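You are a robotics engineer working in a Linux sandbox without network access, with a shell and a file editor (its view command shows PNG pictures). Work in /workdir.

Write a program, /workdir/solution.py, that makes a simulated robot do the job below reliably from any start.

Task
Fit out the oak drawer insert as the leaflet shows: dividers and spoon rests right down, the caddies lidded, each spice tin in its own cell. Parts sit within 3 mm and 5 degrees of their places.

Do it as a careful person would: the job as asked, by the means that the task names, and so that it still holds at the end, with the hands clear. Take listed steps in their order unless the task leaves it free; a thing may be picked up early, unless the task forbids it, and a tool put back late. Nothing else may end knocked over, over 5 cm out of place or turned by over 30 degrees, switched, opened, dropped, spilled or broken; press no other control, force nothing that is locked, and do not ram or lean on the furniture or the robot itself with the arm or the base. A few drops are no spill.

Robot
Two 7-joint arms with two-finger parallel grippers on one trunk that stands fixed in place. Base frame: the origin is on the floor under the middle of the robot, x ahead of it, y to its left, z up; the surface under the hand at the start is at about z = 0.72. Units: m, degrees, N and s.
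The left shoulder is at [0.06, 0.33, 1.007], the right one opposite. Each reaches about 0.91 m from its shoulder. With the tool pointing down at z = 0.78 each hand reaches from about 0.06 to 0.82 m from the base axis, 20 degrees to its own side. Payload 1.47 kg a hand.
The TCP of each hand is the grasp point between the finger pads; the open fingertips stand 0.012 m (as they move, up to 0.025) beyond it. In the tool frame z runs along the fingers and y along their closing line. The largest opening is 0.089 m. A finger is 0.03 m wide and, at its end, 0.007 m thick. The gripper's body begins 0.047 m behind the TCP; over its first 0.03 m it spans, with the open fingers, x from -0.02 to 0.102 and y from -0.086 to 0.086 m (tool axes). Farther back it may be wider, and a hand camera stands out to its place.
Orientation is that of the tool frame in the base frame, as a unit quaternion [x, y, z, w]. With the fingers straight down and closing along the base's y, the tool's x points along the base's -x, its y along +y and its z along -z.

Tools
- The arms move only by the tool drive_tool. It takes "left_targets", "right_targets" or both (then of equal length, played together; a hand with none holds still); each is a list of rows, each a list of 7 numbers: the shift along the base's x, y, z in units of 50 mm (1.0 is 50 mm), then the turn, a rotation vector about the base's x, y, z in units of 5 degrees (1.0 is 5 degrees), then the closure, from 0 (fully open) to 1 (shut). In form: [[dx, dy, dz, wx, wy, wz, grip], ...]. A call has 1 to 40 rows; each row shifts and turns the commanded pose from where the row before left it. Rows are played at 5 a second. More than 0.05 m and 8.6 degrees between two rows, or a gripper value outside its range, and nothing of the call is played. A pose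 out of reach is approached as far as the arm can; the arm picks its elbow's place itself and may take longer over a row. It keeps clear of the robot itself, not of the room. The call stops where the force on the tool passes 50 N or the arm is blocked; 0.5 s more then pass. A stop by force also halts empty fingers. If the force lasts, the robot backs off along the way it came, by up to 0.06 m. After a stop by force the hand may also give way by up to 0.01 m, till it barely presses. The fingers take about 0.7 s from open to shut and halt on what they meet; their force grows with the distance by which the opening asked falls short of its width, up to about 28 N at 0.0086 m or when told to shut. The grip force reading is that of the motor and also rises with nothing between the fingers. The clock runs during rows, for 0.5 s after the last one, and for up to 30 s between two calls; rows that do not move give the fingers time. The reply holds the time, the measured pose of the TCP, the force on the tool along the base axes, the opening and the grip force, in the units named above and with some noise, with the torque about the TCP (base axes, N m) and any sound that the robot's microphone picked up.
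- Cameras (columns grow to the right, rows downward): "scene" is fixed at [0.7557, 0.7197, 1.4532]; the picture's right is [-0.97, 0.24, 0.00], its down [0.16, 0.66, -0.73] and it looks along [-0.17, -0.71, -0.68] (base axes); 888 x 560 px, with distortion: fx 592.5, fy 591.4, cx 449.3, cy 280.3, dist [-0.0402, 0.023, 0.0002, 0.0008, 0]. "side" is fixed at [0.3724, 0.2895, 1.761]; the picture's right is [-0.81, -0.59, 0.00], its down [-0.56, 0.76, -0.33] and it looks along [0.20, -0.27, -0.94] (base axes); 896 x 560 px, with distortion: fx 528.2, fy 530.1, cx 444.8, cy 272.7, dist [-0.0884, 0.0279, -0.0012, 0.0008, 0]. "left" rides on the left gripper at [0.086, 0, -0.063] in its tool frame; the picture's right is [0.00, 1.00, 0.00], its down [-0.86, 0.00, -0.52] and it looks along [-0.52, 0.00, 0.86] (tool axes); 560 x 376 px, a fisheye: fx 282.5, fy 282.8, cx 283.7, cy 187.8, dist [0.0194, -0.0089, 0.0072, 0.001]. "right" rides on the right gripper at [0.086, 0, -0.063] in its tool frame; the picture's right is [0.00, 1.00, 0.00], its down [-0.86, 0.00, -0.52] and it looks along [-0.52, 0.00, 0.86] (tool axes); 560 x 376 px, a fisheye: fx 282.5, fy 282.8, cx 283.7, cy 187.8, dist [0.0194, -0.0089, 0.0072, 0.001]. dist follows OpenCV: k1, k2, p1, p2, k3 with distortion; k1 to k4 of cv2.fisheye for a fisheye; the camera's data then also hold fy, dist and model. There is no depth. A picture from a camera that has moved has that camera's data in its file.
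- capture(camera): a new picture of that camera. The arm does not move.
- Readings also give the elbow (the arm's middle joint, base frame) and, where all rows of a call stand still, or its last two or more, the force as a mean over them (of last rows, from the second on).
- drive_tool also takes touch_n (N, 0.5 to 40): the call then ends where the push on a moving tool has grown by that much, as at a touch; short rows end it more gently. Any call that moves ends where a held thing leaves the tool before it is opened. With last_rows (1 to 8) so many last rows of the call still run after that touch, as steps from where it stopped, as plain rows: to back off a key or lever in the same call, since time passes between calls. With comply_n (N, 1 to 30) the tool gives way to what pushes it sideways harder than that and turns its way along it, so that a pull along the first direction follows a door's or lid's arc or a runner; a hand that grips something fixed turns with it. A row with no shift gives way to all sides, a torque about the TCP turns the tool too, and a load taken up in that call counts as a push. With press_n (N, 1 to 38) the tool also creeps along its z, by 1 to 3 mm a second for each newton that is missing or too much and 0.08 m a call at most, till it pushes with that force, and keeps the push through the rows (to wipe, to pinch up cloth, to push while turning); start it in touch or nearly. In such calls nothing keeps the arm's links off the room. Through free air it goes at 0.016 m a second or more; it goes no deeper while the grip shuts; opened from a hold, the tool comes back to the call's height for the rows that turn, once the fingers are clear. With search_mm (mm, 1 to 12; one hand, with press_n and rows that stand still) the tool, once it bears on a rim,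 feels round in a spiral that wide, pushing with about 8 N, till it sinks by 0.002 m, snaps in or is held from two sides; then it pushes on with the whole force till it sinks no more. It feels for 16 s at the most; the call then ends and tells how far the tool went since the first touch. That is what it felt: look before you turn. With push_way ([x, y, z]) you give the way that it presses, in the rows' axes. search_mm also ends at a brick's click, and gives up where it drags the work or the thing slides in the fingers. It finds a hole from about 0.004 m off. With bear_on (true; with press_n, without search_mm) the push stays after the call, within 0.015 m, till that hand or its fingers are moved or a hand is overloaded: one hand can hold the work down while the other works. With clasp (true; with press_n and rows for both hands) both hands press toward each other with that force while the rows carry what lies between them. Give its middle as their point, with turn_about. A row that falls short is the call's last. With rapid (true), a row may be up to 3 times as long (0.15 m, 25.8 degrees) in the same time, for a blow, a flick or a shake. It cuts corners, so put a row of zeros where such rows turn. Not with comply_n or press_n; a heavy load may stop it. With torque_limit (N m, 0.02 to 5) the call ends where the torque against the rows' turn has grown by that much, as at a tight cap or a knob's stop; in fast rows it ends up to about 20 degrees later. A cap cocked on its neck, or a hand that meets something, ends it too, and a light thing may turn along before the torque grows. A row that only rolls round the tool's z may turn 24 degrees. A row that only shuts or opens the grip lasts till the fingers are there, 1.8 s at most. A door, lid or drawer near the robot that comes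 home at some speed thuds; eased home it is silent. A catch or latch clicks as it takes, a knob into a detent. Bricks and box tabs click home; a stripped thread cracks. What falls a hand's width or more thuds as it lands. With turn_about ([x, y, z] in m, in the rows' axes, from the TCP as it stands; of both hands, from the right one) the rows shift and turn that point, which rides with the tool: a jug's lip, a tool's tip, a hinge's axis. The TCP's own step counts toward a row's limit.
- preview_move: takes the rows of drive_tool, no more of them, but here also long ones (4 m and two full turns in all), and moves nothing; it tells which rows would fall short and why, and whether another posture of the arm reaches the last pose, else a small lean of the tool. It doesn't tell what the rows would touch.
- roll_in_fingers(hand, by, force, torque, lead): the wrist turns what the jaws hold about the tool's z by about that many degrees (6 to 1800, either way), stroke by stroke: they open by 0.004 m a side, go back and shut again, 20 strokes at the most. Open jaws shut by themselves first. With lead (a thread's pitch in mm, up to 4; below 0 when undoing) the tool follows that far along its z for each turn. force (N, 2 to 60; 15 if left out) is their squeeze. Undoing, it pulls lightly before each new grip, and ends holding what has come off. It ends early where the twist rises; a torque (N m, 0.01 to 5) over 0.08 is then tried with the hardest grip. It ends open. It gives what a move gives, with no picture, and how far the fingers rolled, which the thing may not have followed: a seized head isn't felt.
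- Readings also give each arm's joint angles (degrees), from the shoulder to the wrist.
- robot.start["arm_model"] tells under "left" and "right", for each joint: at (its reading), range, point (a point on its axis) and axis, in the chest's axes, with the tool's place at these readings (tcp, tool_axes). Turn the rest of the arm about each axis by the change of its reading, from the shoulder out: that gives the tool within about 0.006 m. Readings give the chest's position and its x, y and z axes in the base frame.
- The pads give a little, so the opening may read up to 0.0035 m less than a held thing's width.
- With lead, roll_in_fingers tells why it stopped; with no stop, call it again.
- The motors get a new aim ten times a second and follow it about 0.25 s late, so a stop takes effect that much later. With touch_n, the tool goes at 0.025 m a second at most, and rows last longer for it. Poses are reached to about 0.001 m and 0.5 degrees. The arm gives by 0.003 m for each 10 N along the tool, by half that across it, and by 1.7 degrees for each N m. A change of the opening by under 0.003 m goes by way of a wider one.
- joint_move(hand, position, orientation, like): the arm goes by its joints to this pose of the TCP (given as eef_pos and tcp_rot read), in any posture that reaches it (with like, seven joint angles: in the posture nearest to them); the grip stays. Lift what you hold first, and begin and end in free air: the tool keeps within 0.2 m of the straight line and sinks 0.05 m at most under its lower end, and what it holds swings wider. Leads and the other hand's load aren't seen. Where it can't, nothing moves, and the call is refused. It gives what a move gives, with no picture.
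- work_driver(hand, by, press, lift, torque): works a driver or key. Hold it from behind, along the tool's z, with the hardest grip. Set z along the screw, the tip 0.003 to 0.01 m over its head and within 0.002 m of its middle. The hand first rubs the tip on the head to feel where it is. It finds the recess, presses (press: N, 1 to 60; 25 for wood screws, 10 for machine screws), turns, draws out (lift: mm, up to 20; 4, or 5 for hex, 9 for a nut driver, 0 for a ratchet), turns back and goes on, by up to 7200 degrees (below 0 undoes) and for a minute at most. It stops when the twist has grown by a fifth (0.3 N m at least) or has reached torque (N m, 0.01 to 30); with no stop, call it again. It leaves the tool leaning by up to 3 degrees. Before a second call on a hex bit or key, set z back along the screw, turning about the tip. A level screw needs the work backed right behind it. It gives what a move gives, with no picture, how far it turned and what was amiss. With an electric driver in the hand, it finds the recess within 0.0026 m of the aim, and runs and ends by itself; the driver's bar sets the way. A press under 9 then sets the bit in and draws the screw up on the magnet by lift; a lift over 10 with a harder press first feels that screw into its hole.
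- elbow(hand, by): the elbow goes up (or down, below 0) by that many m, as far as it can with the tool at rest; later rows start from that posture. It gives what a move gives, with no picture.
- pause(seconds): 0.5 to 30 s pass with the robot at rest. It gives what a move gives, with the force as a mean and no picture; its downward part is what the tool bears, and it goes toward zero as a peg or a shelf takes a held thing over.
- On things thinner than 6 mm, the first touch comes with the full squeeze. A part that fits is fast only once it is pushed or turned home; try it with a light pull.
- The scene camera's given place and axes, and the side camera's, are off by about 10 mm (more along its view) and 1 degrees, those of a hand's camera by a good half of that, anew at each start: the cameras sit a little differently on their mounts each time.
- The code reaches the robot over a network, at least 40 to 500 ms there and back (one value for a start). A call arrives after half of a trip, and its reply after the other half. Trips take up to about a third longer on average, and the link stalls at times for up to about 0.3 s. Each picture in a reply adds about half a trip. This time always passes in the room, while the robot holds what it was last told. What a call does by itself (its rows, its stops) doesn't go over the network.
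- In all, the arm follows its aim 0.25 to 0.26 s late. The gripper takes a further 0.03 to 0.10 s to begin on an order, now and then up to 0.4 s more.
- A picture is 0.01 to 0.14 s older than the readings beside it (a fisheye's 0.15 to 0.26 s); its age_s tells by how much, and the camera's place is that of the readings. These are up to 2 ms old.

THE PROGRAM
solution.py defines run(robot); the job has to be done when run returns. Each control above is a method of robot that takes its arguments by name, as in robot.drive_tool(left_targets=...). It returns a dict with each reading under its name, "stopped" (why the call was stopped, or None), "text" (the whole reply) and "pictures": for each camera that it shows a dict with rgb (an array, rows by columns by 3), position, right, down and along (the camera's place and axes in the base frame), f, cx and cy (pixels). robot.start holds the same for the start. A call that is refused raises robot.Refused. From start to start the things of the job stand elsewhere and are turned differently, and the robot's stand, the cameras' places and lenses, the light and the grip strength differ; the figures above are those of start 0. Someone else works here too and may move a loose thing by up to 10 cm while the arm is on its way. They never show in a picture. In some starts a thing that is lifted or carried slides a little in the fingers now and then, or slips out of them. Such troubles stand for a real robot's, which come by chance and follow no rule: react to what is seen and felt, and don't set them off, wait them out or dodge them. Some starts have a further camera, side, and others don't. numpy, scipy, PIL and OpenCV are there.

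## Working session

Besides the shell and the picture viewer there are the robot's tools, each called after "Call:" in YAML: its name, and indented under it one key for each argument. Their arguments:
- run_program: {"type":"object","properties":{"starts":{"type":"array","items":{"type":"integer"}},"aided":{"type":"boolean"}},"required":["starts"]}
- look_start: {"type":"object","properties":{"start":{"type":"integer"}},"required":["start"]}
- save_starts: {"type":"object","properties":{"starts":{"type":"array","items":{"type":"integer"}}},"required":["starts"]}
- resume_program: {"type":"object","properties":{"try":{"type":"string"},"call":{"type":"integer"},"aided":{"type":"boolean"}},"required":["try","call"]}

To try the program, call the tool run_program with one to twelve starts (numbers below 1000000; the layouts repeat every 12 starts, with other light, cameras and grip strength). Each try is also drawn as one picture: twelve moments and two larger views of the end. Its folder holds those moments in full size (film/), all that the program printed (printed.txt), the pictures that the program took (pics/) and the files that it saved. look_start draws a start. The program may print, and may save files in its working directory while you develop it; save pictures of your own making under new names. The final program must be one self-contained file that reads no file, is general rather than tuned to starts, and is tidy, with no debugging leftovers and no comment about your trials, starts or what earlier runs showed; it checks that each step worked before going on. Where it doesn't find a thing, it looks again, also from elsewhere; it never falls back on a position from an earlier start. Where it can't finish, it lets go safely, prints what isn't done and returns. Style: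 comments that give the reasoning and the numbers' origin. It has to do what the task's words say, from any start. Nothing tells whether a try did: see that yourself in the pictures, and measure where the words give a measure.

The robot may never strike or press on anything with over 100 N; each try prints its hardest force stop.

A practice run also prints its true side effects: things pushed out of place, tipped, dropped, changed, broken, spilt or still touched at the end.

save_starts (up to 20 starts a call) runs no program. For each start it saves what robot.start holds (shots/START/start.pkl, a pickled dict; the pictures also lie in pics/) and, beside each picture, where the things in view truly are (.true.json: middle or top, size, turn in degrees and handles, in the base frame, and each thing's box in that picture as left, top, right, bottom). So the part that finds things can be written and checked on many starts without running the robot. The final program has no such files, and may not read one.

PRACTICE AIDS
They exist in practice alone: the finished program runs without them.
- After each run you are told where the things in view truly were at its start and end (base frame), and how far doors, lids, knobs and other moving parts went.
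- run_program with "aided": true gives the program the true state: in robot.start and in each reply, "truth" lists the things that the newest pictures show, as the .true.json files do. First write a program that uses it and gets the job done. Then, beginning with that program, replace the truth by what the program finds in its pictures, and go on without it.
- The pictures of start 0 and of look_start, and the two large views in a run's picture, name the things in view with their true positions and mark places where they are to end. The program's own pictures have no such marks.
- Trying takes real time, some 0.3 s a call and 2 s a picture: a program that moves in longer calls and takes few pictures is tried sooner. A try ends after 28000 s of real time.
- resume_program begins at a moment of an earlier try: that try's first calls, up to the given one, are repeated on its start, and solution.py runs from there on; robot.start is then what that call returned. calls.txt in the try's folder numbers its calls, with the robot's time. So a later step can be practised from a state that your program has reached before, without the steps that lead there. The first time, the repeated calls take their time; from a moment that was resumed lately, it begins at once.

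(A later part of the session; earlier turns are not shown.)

Call:
run_program:
  starts: [55,56,57,58,59,60,61,62,63,64,65,66]
  aided: true

```text
start 55: the program ran to its end; ended at 2740 s after 1291 calls; force stops 0; side effects: ins paprika on the floor; picture: runs/018_start55/film.png
truly, at the start (base frame, m): oak drawer insert middle [0.581, 0.005, 0.748], turned -98.0 degrees; long divider middle [0.75, -0.01, 0.747], turned -90.0 degrees; cross divider middle [0.615, 0.29, 0.747], turned 0.0 degrees; long divider middle [0.792, -0.01, 0.747], turned -90.0 degrees; cross divider middle [0.615, 0.246, 0.747], turned 0.0 degrees; spoon rest middle [0.434, 0.364, 0.745], turned -28.0 degrees; spoon rest middle [0.558, 0.356, 0.745], turned 37.0 degrees; spoon rest middle [0.806, 0.361, 0.745], turned 1.0 degrees; pepper tin middle [0.426, -0.352, 0.751], turned -67.0 degrees; paprika tin middle [0.619, -0.284, 0.751], turned -89.0 degrees; thyme tin middle [0.509, -0.395, 0.751], turned -98.0 degrees; curry tin middle [0.478, -0.26, 0.751], turned -100.0 degrees; walnut caddy middle [0.696, -0.282, 0.749], turned -95.0 degrees; caddy lid middle [0.777, -0.256, 0.733], turned -96.0 degrees; walnut caddy middle [0.674, -0.416, 0.749], turned -92.0 degrees; caddy lid middle [0.758, -0.412, 0.733], turned -82.0 degrees
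truly, at the end (base frame, m): oak drawer insert middle [0.581, 0.005, 0.748], turned -98.0 degrees; long divider middle [0.548, 0.01, 0.754], turned -98.0 degrees; cross divider middle [0.574, -0.05, 0.754], turned -8.0 degrees; long divider middle [0.616, 0.0, 0.754], turned -98.0 degrees; cross divider middle [0.565, -0.118, 0.754], turned -8.0 degrees; spoon rest middle [0.663, 0.089, 0.751], turned 172.0 degrees; spoon rest middle [0.596, 0.098, 0.751], turned -8.0 degrees; spoon rest middle [0.527, 0.108, 0.751], turned -8.0 degrees; pepper tin middle [0.569, -0.084, 0.763], turned -170.0 degrees; paprika tin middle [0.103, 0.328, 0.031], turned 160.0 degrees; thyme tin middle [0.509, -0.395, 0.751], turned -98.0 degrees; curry tin middle [0.468, -0.272, 0.751], turned -106.0 degrees; walnut caddy middle [0.639, -0.094, 0.761], turned -98.0 degrees; caddy lid middle [0.638, -0.094, 0.797], turned -98.0 degrees; walnut caddy middle [0.628, -0.162, 0.761], turned -98.0 degrees; caddy lid middle [0.629, -0.162, 0.797], turned -98.0 degrees
Mishap: the cross divider doesn't go down
Mishap: dropped on purpose
Mishap: dropped on purpose
Mishap: dropped on purpose
Mishap: dropped on purpose
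Mishap: the pepper tin has left the fingers
Mishap: the paprika tin has left the fingers
Mishap: the paprika tin has left the fingers
Mishap: the paprika tin has left the fingers
Mishap: the paprika tin isn't to be found
Mishap: the paprika tin isn't to be found
Mishap: the paprika tin isn't to be found
Mishap: the paprika tin isn't to be found
Mishap: the paprika tin isn't to be found
Mishap: the paprika tin isn't to be found
Mishap: the paprika tin isn't to be found
Mishap: the paprika tin isn't to be found
Not done: pepper tin, paprika tin, thyme tin, curry tin

start 56: the program ran to its end; ended at 1863 s after 1020 calls; force stops 0; side effects: none; picture: runs/018_start56/film.png
truly, at the start (base frame, m): oak drawer insert middle [0.6, -0.01, 0.748], turned -95.0 degrees; long divider middle [0.75, -0.01, 0.747], turned -90.0 degrees; cross divider middle [0.615, 0.29, 0.747], turned 0.0 degrees; long divider middle [0.792, -0.01, 0.747], turned -90.0 degrees; cross divider middle [0.615, 0.246, 0.747], turned 0.0 degrees; spoon rest middle [0.546, 0.353, 0.745], turned 28.0 degrees; spoon rest middle [0.628, 0.368, 0.745], turned -1.0 degrees; spoon rest middle [0.625, 0.426, 0.745], turned -32.0 degrees; pepper tin middle [0.424, -0.337, 0.751], turned -71.0 degrees; paprika tin middle [0.606, -0.265, 0.751], turned -84.0 degrees; thyme tin middle [0.516, -0.371, 0.751], turned -64.0 degrees; curry tin middle [0.513, -0.285, 0.751], turned -87.0 degrees; walnut caddy middle [0.685, -0.265, 0.749], turned -87.0 degrees; caddy lid middle [0.783, -0.275, 0.733], turned -83.0 degrees; walnut caddy middle [0.61, -0.405, 0.749], turned -62.0 degrees; caddy lid middle [0.762, -0.414, 0.733], turned -91.0 degrees
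truly, at the end (base frame, m): oak drawer insert middle [0.6, -0.01, 0.748], turned -95.0 degrees; long divider middle [0.566, -0.007, 0.754], turned -95.0 degrees; cross divider middle [0.595, -0.064, 0.754], turned -5.0 degrees; long divider middle [0.634, -0.013, 0.754], turned -95.0 degrees; cross divider middle [0.589, -0.134, 0.754], turned -5.0 degrees; spoon rest middle [0.676, 0.078, 0.751], turned 175.0 degrees; spoon rest middle [0.609, 0.084, 0.751], turned -5.0 degrees; spoon rest middle [0.54, 0.09, 0.751], turned -5.0 degrees; pepper tin middle [0.592, -0.1, 0.763], turned 25.0 degrees; paprika tin middle [0.585, -0.168, 0.763], turned -87.0 degrees; thyme tin middle [0.522, -0.093, 0.763], turned -56.0 degrees; curry tin middle [0.518, -0.161, 0.763], turned -152.0 degrees; walnut caddy middle [0.66, -0.105, 0.761], turned -95.0 degrees; caddy lid middle [0.661, -0.106, 0.797], turned -95.0 degrees; walnut caddy middle [0.654, -0.173, 0.761], turned -5.0 degrees; caddy lid middle [0.654, -0.173, 0.797], turned -95.0 degrees
Mishap: the spoon rest has left the fingers
Mishap: dropped on purpose
Mishap: the fingers didn't get the lid
Mishap: dropped on purpose
Mishap: dropped on purpose
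Mishap: a move didn't arrive (stopped in row 4 (right hand): the arm was blocked (forearm on something outside); the commanded pose is now the measured one)
All parts are in their places.

start 57: the program ran to its end; ended at 1490 s after 803 calls; force stops 0; side effects: none; picture: runs/018_start57/film.png
truly, at the start (base frame, m): oak drawer insert middle [0.549, -0.022, 0.748], turned -94.0 degrees; long divider middle [0.75, -0.01, 0.747], turned -90.0 degrees; cross divider middle [0.615, 0.29, 0.747], turned 0.0 degrees; long divider middle [0.792, -0.01, 0.747], turned -90.0 degrees; cross divider middle [0.615, 0.246, 0.747], turned 0.0 degrees; spoon rest middle [0.424, 0.354, 0.745], turned 37.0 degrees; spoon rest middle [0.573, 0.392, 0.745], turned 9.0 degrees; spoon rest middle [0.726, 0.394, 0.745], turned -18.0 degrees; pepper tin middle [0.508, -0.41, 0.751], turned -79.0 degrees; paprika tin middle [0.596, -0.281, 0.751], turned -99.0 degrees; thyme tin middle [0.606, -0.406, 0.751], turned -89.0 degrees; curry tin middle [0.425, -0.282, 0.751], turned -111.0 degrees; walnut caddy middle [0.705, -0.288, 0.749], turned -82.0 degrees; caddy lid middle [0.791, -0.286, 0.733], turned -95.0 degrees; walnut caddy middle [0.687, -0.397, 0.749], turned -79.0 degrees; caddy lid middle [0.781, -0.37, 0.733], turned -87.0 degrees
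truly, at the end (base frame, m): oak drawer insert middle [0.549, -0.022, 0.748], turned -94.0 degrees; long divider middle [0.515, -0.02, 0.754], turned -94.0 degrees; cross divider middle [0.546, -0.077, 0.754], turned -4.0 degrees; long divider middle [0.584, -0.024, 0.754], turned -93.0 degrees; cross divider middle [0.541, -0.145, 0.754], turned -3.0 degrees; spoon rest middle [0.624, 0.068, 0.751], turned -4.0 degrees; spoon rest middle [0.555, 0.072, 0.751], turned -4.0 degrees; spoon rest middle [0.486, 0.077, 0.751], turned -4.0 degrees; pepper tin middle [0.543, -0.111, 0.763], turned -74.0 degrees; paprika tin middle [0.539, -0.179, 0.763], turned -94.0 degrees; thyme tin middle [0.476, -0.106, 0.763], turned -82.0 degrees; curry tin middle [0.471, -0.174, 0.763], turned 80.0 degrees; walnut caddy middle [0.613, -0.114, 0.761], turned -94.0 degrees; caddy lid middle [0.613, -0.114, 0.797], turned -94.0 degrees; walnut caddy middle [0.609, -0.182, 0.761], turned -3.0 degrees; caddy lid middle [0.609, -0.182, 0.797], turned -94.0 degrees
Mishap: dropped on purpose
Mishap: dropped on purpose
Mishap: dropped on purpose
Mishap: dropped on purpose
All parts are in their places.

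start 58: the program ran to its end; ended at 2285 s after 1223 calls; force stops 0; side effects: none; picture: runs/018_start58/film.png
truly, at the start (base frame, m): oak drawer insert middle [0.546, -0.017, 0.748], turned -94.0 degrees; long divider middle [0.75, -0.01, 0.747], turned -90.0 degrees; cross divider middle [0.615, 0.29, 0.747], turned 0.0 degrees; long divider middle [0.792, -0.01, 0.747], turned -90.0 degrees; cross divider middle [0.615, 0.246, 0.747], turned 0.0 degrees; spoon rest middle [0.451, 0.379, 0.745], turned -38.0 degrees; spoon rest middle [0.575, 0.404, 0.745], turned -2.0 degrees; spoon rest middle [0.791, 0.231, 0.745], turned 36.0 degrees; pepper tin middle [0.492, -0.374, 0.751], turned -93.0 degrees; paprika tin middle [0.615, -0.285, 0.751], turned -88.0 degrees; thyme tin middle [0.601, -0.379, 0.751], turned -120.0 degrees; curry tin middle [0.446, -0.271, 0.751], turned -88.0 degrees; walnut caddy middle [0.702, -0.293, 0.749], turned -94.0 degrees; caddy lid middle [0.781, -0.288, 0.733], turned -88.0 degrees; walnut caddy middle [0.695, -0.374, 0.749], turned -90.0 degrees; caddy lid middle [0.781, -0.393, 0.733], turned -105.0 degrees
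truly, at the end (base frame, m): oak drawer insert middle [0.547, -0.017, 0.748], turned -94.0 degrees; long divider middle [0.512, -0.015, 0.754], turned -94.0 degrees; cross divider middle [0.542, -0.071, 0.754], turned -4.0 degrees; long divider middle [0.581, -0.019, 0.754], turned -94.0 degrees; cross divider middle [0.538, -0.141, 0.754], turned -4.0 degrees; spoon rest middle [0.623, 0.072, 0.751], turned -4.0 degrees; spoon rest middle [0.552, 0.077, 0.751], turned -4.0 degrees; spoon rest middle [0.485, 0.082, 0.751], turned 176.0 degrees; pepper tin middle [0.541, -0.108, 0.763], turned -120.0 degrees; paprika tin middle [0.536, -0.175, 0.763], turned -74.0 degrees; thyme tin middle [0.472, -0.101, 0.763], turned -127.0 degrees; curry tin middle [0.467, -0.17, 0.763], turned 46.0 degrees; walnut caddy middle [0.611, -0.111, 0.761], turned -94.0 degrees; caddy lid middle [0.611, -0.111, 0.797], turned -94.0 degrees; walnut caddy middle [0.604, -0.18, 0.761], turned -94.0 degrees; caddy lid middle [0.605, -0.18, 0.797], turned -94.0 degrees
Mishap: dropped on purpose
Mishap: the spoon rest has left the fingers
Mishap: dropped on purpose
Mishap: dropped on purpose
Mishap: the lid has left the fingers
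Mishap: the lid has left the fingers
Mishap: dropped on purpose
Mishap: dropped on purpose
Mishap: the curry tin has left the fingers
All parts are in their places.

start 59: the program ran to its end; ended at 2549 s after 1431 calls; force stops 0; side effects: none; picture: runs/018_start59/film.png
truly, at the start (base frame, m): oak drawer insert middle [0.571, -0.001, 0.748], turned -81.0 degrees; long divider middle [0.75, -0.01, 0.747], turned -90.0 degrees; cross divider middle [0.615, 0.29, 0.747], turned 0.0 degrees; long divider middle [0.792, -0.01, 0.747], turned -90.0 degrees; cross divider middle [0.615, 0.246, 0.747], turned 0.0 degrees; spoon rest middle [0.454, 0.272, 0.745], turned 33.0 degrees; spoon rest middle [0.625, 0.372, 0.745], turned 17.0 degrees; spoon rest middle [0.757, 0.39, 0.745], turned -22.0 degrees; pepper tin middle [0.402, -0.307, 0.751], turned -93.0 degrees; paprika tin middle [0.611, -0.292, 0.751], turned -102.0 degrees; thyme tin middle [0.524, -0.373, 0.751], turned -117.0 degrees; curry tin middle [0.5, -0.28, 0.751], turned -77.0 degrees; walnut caddy middle [0.696, -0.294, 0.749], turned -90.0 degrees; caddy lid middle [0.787, -0.28, 0.733], turned -87.0 degrees; walnut caddy middle [0.635, -0.401, 0.749], turned -88.0 degrees; caddy lid middle [0.75, -0.399, 0.733], turned -91.0 degrees
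truly, at the end (base frame, m): oak drawer insert middle [0.571, -0.001, 0.748], turned -81.0 degrees; long divider middle [0.537, -0.006, 0.754], turned -81.0 degrees; cross divider middle [0.591, -0.123, 0.754], turned 9.0 degrees; long divider middle [0.605, 0.005, 0.754], turned -81.0 degrees; cross divider middle [0.58, -0.055, 0.754], turned 9.0 degrees; spoon rest middle [0.624, 0.103, 0.751], turned 9.0 degrees; spoon rest middle [0.487, 0.082, 0.751], turned -171.0 degrees; spoon rest middle [0.557, 0.092, 0.751], turned 9.0 degrees; pepper tin middle [0.402, -0.307, 0.751], turned -93.0 degrees; paprika tin middle [0.611, -0.292, 0.751], turned -102.0 degrees; thyme tin middle [0.524, -0.373, 0.751], turned -117.0 degrees; curry tin middle [0.5, -0.28, 0.751], turned -77.0 degrees; walnut caddy middle [0.655, -0.077, 0.761], turned -81.0 degrees; caddy lid middle [0.655, -0.076, 0.797], turned -81.0 degrees; walnut caddy middle [0.666, -0.144, 0.761], turned 9.0 degrees; caddy lid middle [0.375, -0.001, 0.733], turned -35.0 degrees
Mishap: the cross divider has left the fingers
Mishap: dropped on purpose
Mishap: the spoon rest doesn't go down
the spoon rest has left the fingers
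Mishap: the spoon rest has left the fingers
Mishap: dropped on purpose
Mishap: the fingers didn't get the lid
Mishap: the lid doesn't go down
Mishap: the lid doesn't go down
Mishap: the lid doesn't go down
Mishap: the lid doesn't go down
Mishap: the lid doesn't go down
Mishap: the lid doesn't go down
Mishap: the lid doesn't go down
Mishap: the lid doesn't go down
the lid has left the fingers
Mishap: the lid doesn't go down
Mishap: the lid doesn't go down
Mishap: the lid has left the fingers
Not done: lid, lid, pepper tin, paprika tin, thyme tin, curry tin

start 60: the program ran to its end; ended at 1826 s after 895 calls; force stops 0; side effects: none; picture: runs/018_start60/film.png
truly, at the start (base frame, m): oak drawer insert middle [0.571, -0.001, 0.748], turned -104.0 degrees; long divider middle [0.75, -0.01, 0.747], turned -90.0 degrees; cross divider middle [0.615, 0.29, 0.747], turned 0.0 degrees; long divider middle [0.792, -0.01, 0.747], turned -90.0 degrees; cross divider middle [0.615, 0.246, 0.747], turned 0.0 degrees; spoon rest middle [0.5, 0.394, 0.745], turned 17.0 degrees; spoon rest middle [0.578, 0.396, 0.745], turned -3.0 degrees; spoon rest middle [0.81, 0.336, 0.745], turned 7.0 degrees; pepper tin middle [0.427, -0.318, 0.751], turned -61.0 degrees; paprika tin middle [0.607, -0.272, 0.751], turned -94.0 degrees; thyme tin middle [0.54, -0.347, 0.751], turned -89.0 degrees; curry tin middle [0.52, -0.273, 0.751], turned -92.0 degrees; walnut caddy middle [0.694, -0.278, 0.749], turned -85.0 degrees; caddy lid middle [0.773, -0.291, 0.733], turned -92.0 degrees; walnut caddy middle [0.633, -0.378, 0.749], turned -102.0 degrees; caddy lid middle [0.738, -0.397, 0.733], turned -102.0 degrees
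truly, at the end (base frame, m): oak drawer insert middle [0.571, -0.001, 0.748], turned -104.0 degrees; long divider middle [0.538, 0.007, 0.754], turned -104.0 degrees; cross divider middle [0.558, -0.055, 0.754], turned -14.0 degrees; long divider middle [0.605, -0.01, 0.754], turned -104.0 degrees; cross divider middle [0.542, -0.121, 0.754], turned -14.0 degrees; spoon rest middle [0.662, 0.074, 0.751], turned -14.0 degrees; spoon rest middle [0.595, 0.09, 0.751], turned -14.0 degrees; spoon rest middle [0.526, 0.107, 0.751], turned 166.0 degrees; pepper tin middle [0.55, -0.088, 0.763], turned -54.0 degrees; paprika tin middle [0.534, -0.155, 0.763], turned -99.0 degrees; thyme tin middle [0.484, -0.071, 0.763], turned -162.0 degrees; curry tin middle [0.466, -0.139, 0.763], turned -96.0 degrees; walnut caddy middle [0.617, -0.106, 0.761], turned -104.0 degrees; caddy lid middle [0.617, -0.106, 0.797], turned -104.0 degrees; walnut caddy middle [0.6, -0.17, 0.761], turned -104.0 degrees; caddy lid middle [0.6, -0.171, 0.797], turned -104.0 degrees
Mishap: dropped on purpose
Mishap: dropped on purpose
Mishap: dropped on purpose
Mishap: dropped on purpose
Mishap: dropped on purpose
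All parts are in their places.

start 61: the program ran to its end; ended at 1800 s after 990 calls; force stops 0; side effects: none; picture: runs/018_start61/film.png
truly, at the start (base frame, m): oak drawer insert middle [0.565, 0.016, 0.748], turned -97.0 degrees; long divider middle [0.75, -0.01, 0.747], turned -90.0 degrees; cross divider middle [0.615, 0.29, 0.747], turned 0.0 degrees; long divider middle [0.792, -0.01, 0.747], turned -90.0 degrees; cross divider middle [0.615, 0.246, 0.747], turned 0.0 degrees; spoon rest middle [0.54, 0.407, 0.745], turned 39.0 degrees; spoon rest middle [0.501, 0.335, 0.745], turned -16.0 degrees; spoon rest middle [0.677, 0.386, 0.745], turned 36.0 degrees; pepper tin middle [0.432, -0.271, 0.751], turned -56.0 degrees; paprika tin middle [0.609, -0.254, 0.751], turned -102.0 degrees; thyme tin middle [0.469, -0.382, 0.751], turned -92.0 degrees; curry tin middle [0.518, -0.293, 0.751], turned -95.0 degrees; walnut caddy middle [0.688, -0.25, 0.749], turned -88.0 degrees; caddy lid middle [0.794, -0.286, 0.733], turned -93.0 degrees; walnut caddy middle [0.697, -0.35, 0.749], turned -101.0 degrees; caddy lid middle [0.728, -0.439, 0.733], turned -101.0 degrees
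truly, at the end (base frame, m): oak drawer insert middle [0.565, 0.016, 0.748], turned -97.0 degrees; long divider middle [0.531, 0.02, 0.754], turned -97.0 degrees; cross divider middle [0.559, -0.039, 0.754], turned -6.0 degrees; long divider middle [0.599, 0.012, 0.754], turned -97.0 degrees; cross divider middle [0.551, -0.107, 0.754], turned -7.0 degrees; spoon rest middle [0.576, 0.11, 0.751], turned -7.0 degrees; spoon rest middle [0.644, 0.102, 0.751], turned -6.0 degrees; spoon rest middle [0.507, 0.117, 0.751], turned -7.0 degrees; pepper tin middle [0.555, -0.072, 0.763], turned -118.0 degrees; paprika tin middle [0.546, -0.141, 0.763], turned -97.0 degrees; thyme tin middle [0.485, -0.064, 0.763], turned -97.0 degrees; curry tin middle [0.478, -0.133, 0.763], turned -95.0 degrees; walnut caddy middle [0.624, -0.08, 0.761], turned -97.0 degrees; caddy lid middle [0.623, -0.079, 0.797], turned -97.0 degrees; walnut caddy middle [0.616, -0.148, 0.761], turned -97.0 degrees; caddy lid middle [0.617, -0.148, 0.797], turned -97.0 degrees
Mishap: dropped on purpose
Mishap: dropped on purpose
Mishap: dropped on purpose
Mishap: dropped on purpose
Mishap: dropped on purpose
Mishap: a move didn't arrive (stopped in row 4 (right hand): the arm was blocked (forearm on something outside); the commanded pose is now the measured one)
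All parts are in their places.

start 62: the program ran to its end; ended at 1766 s after 956 calls; force stops 0; side effects: none; picture: runs/018_start62/film.png
truly, at the start (base frame, m): oak drawer insert middle [0.551, 0.01, 0.748], turned -100.0 degrees; long divider middle [0.75, -0.01, 0.747], turned -90.0 degrees; cross divider middle [0.615, 0.29, 0.747], turned 0.0 degrees; long divider middle [0.792, -0.01, 0.747], turned -90.0 degrees; cross divider middle [0.615, 0.246, 0.747], turned 0.0 degrees; spoon rest middle [0.457, 0.275, 0.745], turned -10.0 degrees; spoon rest middle [0.527, 0.333, 0.745], turned 19.0 degrees; spoon rest middle [0.609, 0.372, 0.745], turned -23.0 degrees; pepper tin middle [0.418, -0.333, 0.751], turned -53.0 degrees; paprika tin middle [0.613, -0.262, 0.751], turned -96.0 degrees; thyme tin middle [0.579, -0.389, 0.751], turned -116.0 degrees; curry tin middle [0.534, -0.269, 0.751], turned -97.0 degrees; walnut caddy middle [0.689, -0.278, 0.749], turned -91.0 degrees; caddy lid middle [0.781, -0.264, 0.733], turned -95.0 degrees; walnut caddy middle [0.674, -0.359, 0.749], turned -106.0 degrees; caddy lid middle [0.686, -0.457, 0.733], turned -122.0 degrees
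truly, at the end (base frame, m): oak drawer insert middle [0.551, 0.01, 0.748], turned -100.0 degrees; long divider middle [0.518, 0.015, 0.754], turned -100.0 degrees; cross divider middle [0.543, -0.045, 0.754], turned -10.0 degrees; long divider middle [0.586, 0.004, 0.754], turned -100.0 degrees; cross divider middle [0.531, -0.112, 0.754], turned -10.0 degrees; spoon rest middle [0.636, 0.091, 0.751], turned -9.0 degrees; spoon rest middle [0.568, 0.103, 0.751], turned -9.0 degrees; spoon rest middle [0.499, 0.114, 0.751], turned -10.0 degrees; pepper tin middle [0.536, -0.078, 0.763], turned -58.0 degrees; paprika tin middle [0.525, -0.146, 0.763], turned -6.0 degrees; thyme tin middle [0.468, -0.067, 0.763], turned -149.0 degrees; curry tin middle [0.457, -0.135, 0.763], turned -96.0 degrees; walnut caddy middle [0.604, -0.089, 0.761], turned -100.0 degrees; caddy lid middle [0.604, -0.088, 0.797], turned -100.0 degrees; walnut caddy middle [0.594, -0.158, 0.761], turned -100.0 degrees; caddy lid middle [0.594, -0.157, 0.797], turned -10.0 degrees
Mishap: dropped on purpose
Mishap: dropped on purpose
Mishap: dropped on purpose
Mishap: dropped on purpose
Mishap: the thyme tin isn't where it was
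Mishap: dropped on purpose
All parts are in their places.

start 63: the program ran to its end; ended at 1369 s after 849 calls; force stops 0; side effects: none; picture: runs/018_start63/film.png
truly, at the start (base frame, m): oak drawer insert middle [0.577, -0.003, 0.748], turned -85.0 degrees; long divider middle [0.75, -0.01, 0.747], turned -90.0 degrees; cross divider middle [0.615, 0.29, 0.747], turned 0.0 degrees; long divider middle [0.792, -0.01, 0.747], turned -90.0 degrees; cross divider middle [0.615, 0.246, 0.747], turned 0.0 degrees; spoon rest middle [0.506, 0.365, 0.745], turned -27.0 degrees; spoon rest middle [0.605, 0.367, 0.745], turned -24.0 degrees; spoon rest middle [0.768, 0.377, 0.745], turned -11.0 degrees; pepper tin middle [0.429, -0.313, 0.751], turned -128.0 degrees; paprika tin middle [0.608, -0.29, 0.751], turned -107.0 degrees; thyme tin middle [0.547, -0.387, 0.751], turned -54.0 degrees; curry tin middle [0.523, -0.275, 0.751], turned -90.0 degrees; walnut caddy middle [0.693, -0.291, 0.749], turned -91.0 degrees; caddy lid middle [0.776, -0.257, 0.733], turned -103.0 degrees; walnut caddy middle [0.648, -0.377, 0.749], turned -74.0 degrees; caddy lid middle [0.743, -0.401, 0.733], turned -74.0 degrees
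truly, at the end (base frame, m): oak drawer insert middle [0.577, -0.003, 0.748], turned -85.0 degrees; long divider middle [0.542, -0.006, 0.754], turned -85.0 degrees; cross divider middle [0.581, -0.058, 0.754], turned 5.0 degrees; long divider middle [0.612, 0.0, 0.754], turned -85.0 degrees; cross divider middle [0.587, -0.126, 0.754], turned 5.0 degrees; spoon rest middle [0.638, 0.096, 0.751], turned 5.0 degrees; spoon rest middle [0.57, 0.091, 0.751], turned -175.0 degrees; spoon rest middle [0.501, 0.085, 0.751], turned 5.0 degrees; pepper tin middle [0.584, -0.093, 0.763], turned -154.0 degrees; paprika tin middle [0.59, -0.161, 0.763], turned -103.0 degrees; thyme tin middle [0.516, -0.099, 0.763], turned -46.0 degrees; curry tin middle [0.52, -0.168, 0.763], turned -86.0 degrees; walnut caddy middle [0.653, -0.087, 0.761], turned -85.0 degrees; caddy lid middle [0.654, -0.087, 0.797], turned -85.0 degrees; walnut caddy middle [0.659, -0.154, 0.761], turned -86.0 degrees; caddy lid middle [0.658, -0.153, 0.797], turned -86.0 degrees
Mishap: dropped on purpose
Mishap: dropped on purpose
Mishap: dropped on purpose
Mishap: dropped on purpose
Mishap: dropped on purpose
All parts are in their places.

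start 64: the program ran to its end; ended at 1580 s after 804 calls; force stops 0; side effects: none; picture: runs/018_start64/film.png
truly, at the start (base frame, m): oak drawer insert middle [0.555, -0.005, 0.748], turned -104.0 degrees; long divider middle [0.75, -0.01, 0.747], turned -90.0 degrees; cross divider middle [0.615, 0.29, 0.747], turned 0.0 degrees; long divider middle [0.792, -0.01, 0.747], turned -90.0 degrees; cross divider middle [0.615, 0.246, 0.747], turned 0.0 degrees; spoon rest middle [0.5, 0.367, 0.745], turned -26.0 degrees; spoon rest middle [0.598, 0.361, 0.745], turned 18.0 degrees; spoon rest middle [0.72, 0.334, 0.745], turned -29.0 degrees; pepper tin middle [0.403, -0.326, 0.751], turned -91.0 degrees; paprika tin middle [0.594, -0.292, 0.751], turned -94.0 degrees; thyme tin middle [0.508, -0.387, 0.751], turned -83.0 degrees; curry tin middle [0.51, -0.294, 0.751], turned -83.0 degrees; walnut caddy middle [0.674, -0.293, 0.749], turned -93.0 degrees; caddy lid middle [0.773, -0.258, 0.733], turned -94.0 degrees; walnut caddy middle [0.63, -0.4, 0.749], turned -86.0 degrees; caddy lid middle [0.777, -0.36, 0.733], turned -121.0 degrees
truly, at the end (base frame, m): oak drawer insert middle [0.555, -0.005, 0.748], turned -104.0 degrees; long divider middle [0.521, 0.003, 0.754], turned -104.0 degrees; cross divider middle [0.541, -0.058, 0.754], turned -14.0 degrees; long divider middle [0.588, -0.014, 0.754], turned -104.0 degrees; cross divider middle [0.524, -0.125, 0.754], turned -14.0 degrees; spoon rest middle [0.646, 0.069, 0.751], turned 166.0 degrees; spoon rest middle [0.579, 0.086, 0.751], turned -14.0 degrees; spoon rest middle [0.512, 0.103, 0.751], turned -15.0 degrees; pepper tin middle [0.533, -0.092, 0.763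], turned -90.0 degrees; paprika tin middle [0.515, -0.159, 0.763], turned -93.0 degrees; thyme tin middle [0.466, -0.076, 0.763], turned -85.0 degrees; curry tin middle [0.448, -0.142, 0.763], turned -83.0 degrees; walnut caddy middle [0.601, -0.108, 0.761], turned -104.0 degrees; caddy lid middle [0.601, -0.108, 0.797], turned -104.0 degrees; walnut caddy middle [0.582, -0.175, 0.761], turned -15.0 degrees; caddy lid middle [0.582, -0.175, 0.797], turned -104.0 degrees
Mishap: dropped on purpose
Mishap: dropped on purpose
Mishap: the fingers didn't get the lid
Mishap: dropped on purpose
Mishap: dropped on purpose
All parts are in their places.

start 65: the program ran to its end; ended at 3145 s after 1406 calls; force stops 0; side effects: none; picture: runs/018_start65/film.png
truly, at the start (base frame, m): oak drawer insert middle [0.548, 0.003, 0.748], turned -97.0 degrees; long divider middle [0.75, -0.01, 0.747], turned -90.0 degrees; cross divider middle [0.615, 0.29, 0.747], turned 0.0 degrees; long divider middle [0.792, -0.01, 0.747], turned -90.0 degrees; cross divider middle [0.615, 0.246, 0.747], turned 0.0 degrees; spoon rest middle [0.506, 0.391, 0.745], turned -11.0 degrees; spoon rest middle [0.634, 0.396, 0.745], turned -12.0 degrees; spoon rest middle [0.771, 0.315, 0.745], turned 21.0 degrees; pepper tin middle [0.387, -0.356, 0.751], turned -83.0 degrees; paprika tin middle [0.603, -0.264, 0.751], turned -81.0 degrees; thyme tin middle [0.542, -0.398, 0.751], turned -61.0 degrees; curry tin middle [0.476, -0.269, 0.751], turned -93.0 degrees; walnut caddy middle [0.692, -0.282, 0.749], turned -109.0 degrees; caddy lid middle [0.776, -0.268, 0.733], turned -85.0 degrees; walnut caddy middle [0.668, -0.411, 0.749], turned -61.0 degrees; caddy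 lid middle [0.761, -0.392, 0.733], turned -81.0 degrees
truly, at the end (base frame, m): oak drawer insert middle [0.549, 0.003, 0.748], turned -97.0 degrees; long divider middle [0.514, 0.007, 0.754], turned -97.0 degrees; cross divider middle [0.542, -0.051, 0.754], turned -7.0 degrees; long divider middle [0.583, -0.001, 0.754], turned -97.0 degrees; cross divider middle [0.533, -0.12, 0.754], turned -7.0 degrees; spoon rest middle [0.63, 0.087, 0.751], turned -7.0 degrees; spoon rest middle [0.561, 0.096, 0.751], turned -7.0 degrees; spoon rest middle [0.492, 0.105, 0.751], turned -7.0 degrees; pepper tin middle [0.245, -0.168, 0.748], turned -41.0 degrees; paprika tin middle [0.53, -0.154, 0.763], turned 81.0 degrees; thyme tin middle [0.542, -0.398, 0.751], turned -61.0 degrees; curry tin middle [0.478, -0.279, 0.751], turned -87.0 degrees; walnut caddy middle [0.608, -0.093, 0.761], turned -97.0 degrees; caddy lid middle [0.608, -0.092, 0.797], turned -97.0 degrees; walnut caddy middle [0.599, -0.162, 0.761], turned -7.0 degrees; caddy lid middle [0.599, -0.162, 0.797], turned -97.0 degrees
Mishap: dropped on purpose
Mishap: dropped on purpose
Mishap: the lid has left the fingers
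Mishap: dropped on purpose
Mishap: a move didn't arrive (stopped in row 6 (right hand): the arm was blocked (forearm on something outside); the commanded pose is now the measured one)
Mishap: the pepper tin isn't where it was
Mishap: the paprika tin has left the fingers
Mishap: the pepper tin isn't where it was
Mishap: the pepper tin isn't where it was
Mishap: the fingers didn't get the pepper tin
Mishap: the pepper tin isn't where it was
Mishap: the pepper tin isn't where it was
Mishap: the pepper tin isn't where it was
Mishap: the pepper tin isn't where it was
Mishap: the pepper tin isn't where it was
Mishap: the pepper tin isn't where it was
Not done: pepper tin, paprika tin, thyme tin, curry tin

start 66: the program ran to its end; ended at 1665 s after 944 calls; force stops 0; side effects: none; picture: runs/018_start66/film.png
truly, at the start (base frame, m): oak drawer insert middle [0.591, 0.012, 0.748], turned -83.0 degrees; long divider middle [0.75, -0.01, 0.747], turned -90.0 degrees; cross divider middle [0.615, 0.29, 0.747], turned 0.0 degrees; long divider middle [0.792, -0.01, 0.747], turned -90.0 degrees; cross divider middle [0.615, 0.246, 0.747], turned 0.0 degrees; spoon rest middle [0.483, 0.337, 0.745], turned -31.0 degrees; spoon rest middle [0.56, 0.33, 0.745], turned 3.0 degrees; spoon rest middle [0.693, 0.416, 0.745], turned 14.0 degrees; pepper tin middle [0.432, -0.251, 0.751], turned -83.0 degrees; paprika tin middle [0.596, -0.277, 0.751], turned -90.0 degrees; thyme tin middle [0.594, -0.376, 0.751], turned -123.0 degrees; curry tin middle [0.522, -0.279, 0.751], turned -85.0 degrees; walnut caddy middle [0.696, -0.263, 0.749], turned -93.0 degrees; caddy lid middle [0.79, -0.261, 0.733], turned -82.0 degrees; walnut caddy middle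 [0.688, -0.357, 0.749], turned -92.0 degrees; caddy lid middle [0.777, -0.389, 0.733], turned -92.0 degrees
truly, at the end (base frame, m): oak drawer insert middle [0.591, 0.012, 0.748], turned -83.0 degrees; long divider middle [0.557, 0.008, 0.754], turned -83.0 degrees; cross divider middle [0.598, -0.042, 0.754], turned 7.0 degrees; long divider middle [0.626, 0.016, 0.754], turned -83.0 degrees; cross divider middle [0.606, -0.111, 0.754], turned 7.0 degrees; spoon rest middle [0.648, 0.114, 0.751], turned 7.0 degrees; spoon rest middle [0.581, 0.106, 0.751], turned 7.0 degrees; spoon rest middle [0.512, 0.097, 0.751], turned 7.0 degrees; pepper tin middle [0.602, -0.077, 0.763], turned -86.0 degrees; paprika tin middle [0.611, -0.145, 0.763], turned -121.0 degrees; thyme tin middle [0.534, -0.086, 0.763], turned 62.0 degrees; curry tin middle [0.543, -0.153, 0.763], turned -89.0 degrees; walnut caddy middle [0.671, -0.068, 0.761], turned -83.0 degrees; caddy lid middle [0.671, -0.067, 0.797], turned -83.0 degrees; walnut caddy middle [0.68, -0.137, 0.761], turned -83.0 degrees; caddy lid middle [0.68, -0.137, 0.797], turned -83.0 degrees
Mishap: dropped on purpose
Mishap: dropped on purpose
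Mishap: dropped on purpose
Mishap: dropped on purpose
All parts are in their places.
```

```bash
cd /workdir; ./keeppics 018; for s in 56 61 65; do echo "-- $s"; n=$(grep -m1 forearm runs/018_start$s/log.txt | awk '{print substr($2,2)}'); ./raw 018 $s $((n-5)) $((n+2)) r | cut -c1-170; done
```

```text
-- 56
1530.1 c872 > r [349.0, -248.9, 892.0] o88.6/0 F[0, 0, -1] j[-35, 40, -83, -434] 
1531.0 c873 > r [349.2, -248.8, 892.1] o88.6/0 F[0, 0, 0] j[-35, 40, -83, -434] 
1532.3 c875 > r [349.5, -248.9, 892.1] o88.6/0 F[0, 0, -1] j[-22, 43, -93, -391] 
1534.5 c876 > r [328.4, -249.1, 886.4] o88.6/0 F[1, -2, -1] j[-51, 39, -77, -498] row 4 (right hand): the arm was blocked (forearm on something outside)
1534.5 c876 MISHAP a move didn't arrive (row 4 (right hand): the arm was blocked (forearm on something outside)
1534.5 c876 search curry tin [560. 0. 720.]
1536.3 c877 > r [328.6, -249.2, 886.5] o88.6/0 F[0, 0, 0] j[-2, 46, -118, -331] 
1541.0 c878 > r [579.9, -36.5, 890.3] o88.6/0 F[0, -1, 0] j[20, 49, 64, -281] 
-- 61
1528.0 c848 > r [350.3, -250.9, 891.6] o88.9/0 F[0, 0, 1] j[-35, 40, -84, -434] 
1528.8 c849 > r [349.9, -250.6, 891.2] o88.9/0 F[0, 1, 0] j[-35, 40, -84, -439] 
1530.2 c851 > r [350.1, -251.0, 891.1] o88.9/0 F[0, 0, -1] j[-19, 44, -96, -379] 
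1532.4 c852 > r [333.5, -250.2, 888.3] o88.9/0 F[0, 1, 1] j[-53, 39, -73, -506] row 4 (right hand): the arm was blocked (forearm on something outside)
1532.4 c852 MISHAP a move didn't arrive (row 4 (right hand): the arm was blocked (forearm on something outside)
1532.4 c852 search curry tin [560. 0. 720.]
1534.0 c853 > r [333.4, -250.3, 888.4] o88.9/0 F[1, -1, 0] j[-13, 43, -108, -368] 
1538.5 c854 > r [582.7, -37.0, 892.5] o88.9/0 F[0, -1, 0] j[9, 50, 59, -267] 
-- 65
1259.4 c724 > r [350.8, -250.5, 892.3] o89.0/0 F[0, -1, 0] j[-26, 42, -91, -405] 
1260.2 c725 > r [350.9, -250.2, 892.3] o89.0/0 F[0, 0, 0] j[-26, 42, -90, -402] 
1261.5 c727 > r [350.9, -250.7, 892.3] o89.0/0 F[0, 0, 0] j[-21, 43, -94, -390] 
1263.8 c728 > r [312.7, -252.6, 884.3] o89.0/0 F[-1, 0, 1] j[-44, 39, -93, -467] row 6 (right hand): the arm was blocked (forearm on something outside)
1263.8 c728 MISHAP a move didn't arrive (row 6 (right hand): the arm was blocked (forearm on something outside)
1263.8 c728 search pepper tin [560. 0. 721.]
1265.3 c729 > r [312.7, -252.7, 884.2] o89.0/0 F[0, 1, 0] j[-14, 41, -118, -376] 
1270.2 c730 > r [581.9, -35.0, 893.0] o89.0/0 F[0, 0, 2] j[11, 50, 60, -264] 
```

```bash
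cd /workdir; grep -vE '  >|candidate|settle|proposals|hunt|truth (oak|long|cross|spoon|walnut|caddy)' runs/018_start55/log.txt | sed -n '/step 11/,$p' | cut -c8-170 | head -80
```

```text
c774 cpu157 ==== step 11 pepper tin
c774 cpu157 accept pepper tin [304.85   0.03] [ 286.1 -104.5  -12.7]
c774 cpu161 plan pepper tin 8.8 56 {'right': (array([ 4., -0., -0.]), array([ 0., -0., 71.]))}
c781 cpu162 confirm pepper tin 0.78 [-0.19, 0.17, 0.14, -0.0, 0.0, 0.02]
c791 cpu162 DROP pepper tin 0.57
c793 cpu162 MISHAP dropped on purpose
c796 cpu162 search pepper tin [ 517. -183.  856.]
c799 cpu162   truth pepper tin (0.564, -0.274, 0.748) -177.0 89
c799 cpu162   truth paprika tin (0.62, -0.282, 0.751) -88.0 0
c799 cpu162   truth curry tin (0.468, -0.272, 0.751) -106.0 0
c812 cpu162 confirm insert 0.86 [0.07, 0.02, -0.1, 0.0, -0.0, -0.03]
c812 cpu169 fallen pepper tin 0.65 564.0 -243.0 747.5 yaw 92.7 tilt 90.0
c812 cpu169 confirm curry tin 0.64 [-9.61, -10.88, -0.26, 0.0, 0.0, -5.06]
c812 cpu169 ==== step 11 pepper tin
c812 cpu169 accept pepper tin [190.57  90.02] [158.1  16.7  15.6]
c812 cpu179 plan pepper tin 17.0 62 {'right': (array([ 2.,  0., -7.]), array([12.,  2., 31.]))}
c816 cpu179 confirm pepper tin 0.71 [-0.26, 0.13, 0.04, 0.0, 0.0, -0.1]
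c823 cpu179 MISHAP the pepper tin has left the fingers
c826 cpu179 search pepper tin [390.  -4. 893.]
c829 cpu179   truth pepper tin (0.266, -0.019, 0.748) -140.0 89
c846 cpu180 confirm insert 0.89 [-0.06, 0.12, 0.02, -0.0, -0.0, -0.01]
c846 cpu186 fallen pepper tin 0.68 286.4 -43.8 747.8 yaw -50.1 tilt 90.0
c846 cpu186 ==== step 11 pepper tin
c846 cpu186 accept pepper tin [310.07  89.98] [  -0.3 -285.8   15.9]
c846 cpu199 plan pepper tin 16.1 62 {'right': (array([ 40., -10.,  11.]), array([12.,  3., 31.]))}
c853 cpu199 confirm pepper tin 0.7 [-0.6, 0.05, -0.2, 0.0, 0.0, -0.57]
c861 cpu199 take over left [-60. -35. -20.] 56 [-2. -0. 67.]
c881 cpu199 ==== step 12 paprika tin
c881 cpu199 accept paprika tin [145.89   0.02] [124.6  74.9 -11.9]
c881 cpu205 plan paprika tin 8.8 56 {'right': (array([28., -0.,  0.]), array([ 0.,  0., 71.]))}
c887 cpu205   truth pepper tin (0.335, -0.001, 0.751) -170.0 0
c887 cpu205 confirm paprika tin 0.78 [4.01, 4.26, 0.19, 0.0, -0.0, -4.81]
c887 cpu209 plan paprika tin 8.7 56 {'right': (array([23., -0.,  0.]), array([ 0.,  0., 71.]))}
c892 cpu209 confirm paprika tin 0.78 [-0.03, 0.28, 0.25, -0.0, -0.0, -0.11]
c901 cpu209 MISHAP the paprika tin has left the fingers
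c904 cpu209 search paprika tin [ 619. -281.  851.]
c907 cpu210   truth paprika tin (0.642, -0.299, 0.751) -83.0 0
c919 cpu210 confirm insert 0.79 [0.08, -0.03, -0.11, 0.0, 0.0, 0.0]
c919 cpu216 fallen paprika tin 0.78 642.5 -299.6 719.9 yaw 12.3 tilt 0.0
c919 cpu216 ==== step 12 paprika tin
c919 cpu216 accept paprika tin [169.24   0.02] [134.2 102.3 -12. ]
c919 cpu221 plan paprika tin 8.8 56 {'right': (array([27., -0., -0.]), array([ 0.,  0., 71.]))}
c924 cpu221 confirm paprika tin 0.8 [0.01, -0.08, 0.27, 0.0, 0.0, 0.02]
c932 cpu221 MISHAP the paprika tin has left the fingers
c935 cpu221 search paprika tin [ 644. -300.  826.]
c938 cpu221   truth paprika tin (0.667, -0.358, 0.748) -145.0 89
c950 cpu221 confirm insert 0.83 [0.04, -0.19, 0.17, -0.0, 0.0, 0.03]
c950 cpu229 fallen paprika tin 0.66 652.5 -331.1 747.8 yaw 113.3 tilt 90.0
c950 cpu229 ==== step 12 paprika tin
c950 cpu229 accept paprika tin [232.58  90.02] [163.9 116.5  15.8]
c950 cpu237 plan paprika tin 17.1 62 {'right': (array([28.,  3., -6.]), array([12.,  2., 31.]))}
c955 cpu237 confirm paprika tin 0.68 [0.18, -0.02, -0.12, 0.0, 0.0, -1.08]
c962 cpu237 take over left [-120.  -27.   48.] 56 [-2. -0. 67.]
c981 cpu237 ==== step 11 pepper tin
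c981 cpu237 accept pepper tin [249.08   0.  ] [ -49.7 -243.8  -12. ]
c981 cpu243 plan pepper tin 8.7 56 {'right': (array([22., -0.,  0.]), array([-0.,  0., 71.]))}
c989 cpu243   truth paprika tin (0.371, 0.099, 0.751) 163.0 0
c989 cpu243 confirm pepper tin 0.81 [0.71, -0.14, -0.13, -0.0, 0.0, 0.52]
c998 cpu243   truth pepper tin (0.569, -0.083, 0.858) -170.0 0
c998 cpu243 confirm insert 0.88 [-0.28, -0.06, -0.06, 0.0, 0.0, 0.05]
c998 cpu244 hand fit 0.66 0.9 [-0.7 -0.  -0.1  0.  -0.6 -0. ]
c1001 cpu244 lowered True 0.31 [-0.17, 0.1, 0.06, -0.25, -0.28, 0.21] [array([-0.2,  0.3,  0.3])]
c1006 cpu244   truth pepper tin (0.569, -0.084, 0.763) -170.0 0
c1006 cpu244 measure pepper tin 0.64 [-0.18, -0.49, 0.0, -0.0, -0.0, -0.1]
c1006 cpu244 accept pepper tin [0.52 0.  ] [ 0.5 -0.1  0. ]
c1006 cpu244 ==== step 12 paprika tin
c1006 cpu244 accept paprika tin [314.57   0.04] [-223.3 -221.3  -11.9]
c1006 cpu250 plan paprika tin 9.3 56 {'right': (array([37., -0., -0.]), array([-6., -6., 71.]))}
c1011 cpu250 confirm paprika tin 0.79 [-0.41, -0.18, 0.09, 0.0, 0.0, -0.48]
c1017 cpu250 MISHAP the paprika tin has left the fingers
c1020 cpu250 search paprika tin [456. -14. 855.]
c1024 cpu250   truth paprika tin (0.103, 0.328, 0.031) 160.0 180
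c1040 cpu251 confirm insert 0.88 [0.24, 0.25, 0.03, -0.0, -0.0, -0.06]
c1040 cpu262 fallen paprika tin 0.0 456.5 -14.3 823.9 yaw -8.5 tilt 0.4
c1040 cpu262 search paprika tin [456. -14. 855.]
c1061 cpu263 confirm insert 0.86 [0.02, -0.22, -0.02, 0.0, -0.0, 0.01]
c1061 cpu271 fallen paprika tin 0.0 456.5 -14.3 823.9 yaw -8.5 tilt 0.4
c1061 cpu271 search paprika tin [360.   0. 720.]
c1082 cpu272 confirm insert 0.86 [-0.23, 0.22, 0.02, -0.0, -0.0, 0.0]
c1082 cpu281 fallen paprika tin 0.05 263.3 -127.2 748.3 yaw -1.6 tilt 90.0
```

```bash
cd /workdir; ls; wc -l src/*; cat build.sh; cat lg; cat raw
```

```text
build.sh
dev
keep_010.py
keeppics
lg
pics
raw
runs
shots
solution.py
src
src_010
src_016b
start0
view
     1 src/00_head.py
   201 src/10_geometry.py
   192 src/20_kit.py
   346 src/30_vision.py
   203 src/40_arms.py
   187 src/50_bench.py
   229 src/60_plans.py
   517 src/70_job.py
    52 src/90_debug.py
  1928 total
#!/bin/bash
cd /workdir
if [ "$1" = final ]; then cat src/0*.py src/[1-8]*.py | grep -v '  #D$' > solution.py; else cat src/[0-9]*.py > solution.py; fi
python3 -c "import ast;ast.parse(open('solution.py').read())"
#!/bin/bash
# lg RUN START [from-pattern] [width] [to-pattern]: condensed log
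f=$(ls -d /workdir/runs/$1_start$2)/log.txt
grep -v 'candidate\|truth\|  >\|settle\|proposals' $f | sed -e 's/array(//g; s/])/]/g; s/stopped in row [0-9]* ([a-z]* hand): //; s/the force on the tool changed by as much as was asked; the commanded pose now lies on the row.s line, as far along as the tool got/touch/; s/ cpu[0-9]*//; s/^ *[0-9.]* //; s/  */ /g; s/, / /g; s/\.0\b//g' | sed -n "/${3:-.}/,/${5:-XXXX}/p" | cut -c1-${4:-150}
#!/bin/bash
# raw RUN START from to hand(l|r|b)
awk -v a=$3 -v b=$4 '{n=substr($2,2)+0; if(n>=a&&n<=b) print}' /workdir/runs/$1_start$2/log.txt | grep -v 'candidate\|settle' | sed -e 's/ cpu[0-9]*//; s/array(//g; s/stopped in row/row/; s/; the commanded.*//; s/the force on the tool changed by as much as was asked/touch/; s/  */ /g' | { if [ "$5" = l ]; then sed 's/ r \[[^j]*j\[[^]]*\]//'; elif [ "$5" = r ]; then sed 's/> l \[[^j]*j\[[^]]*\]/>/'; else cat; fi; } | cut -c1-170
```

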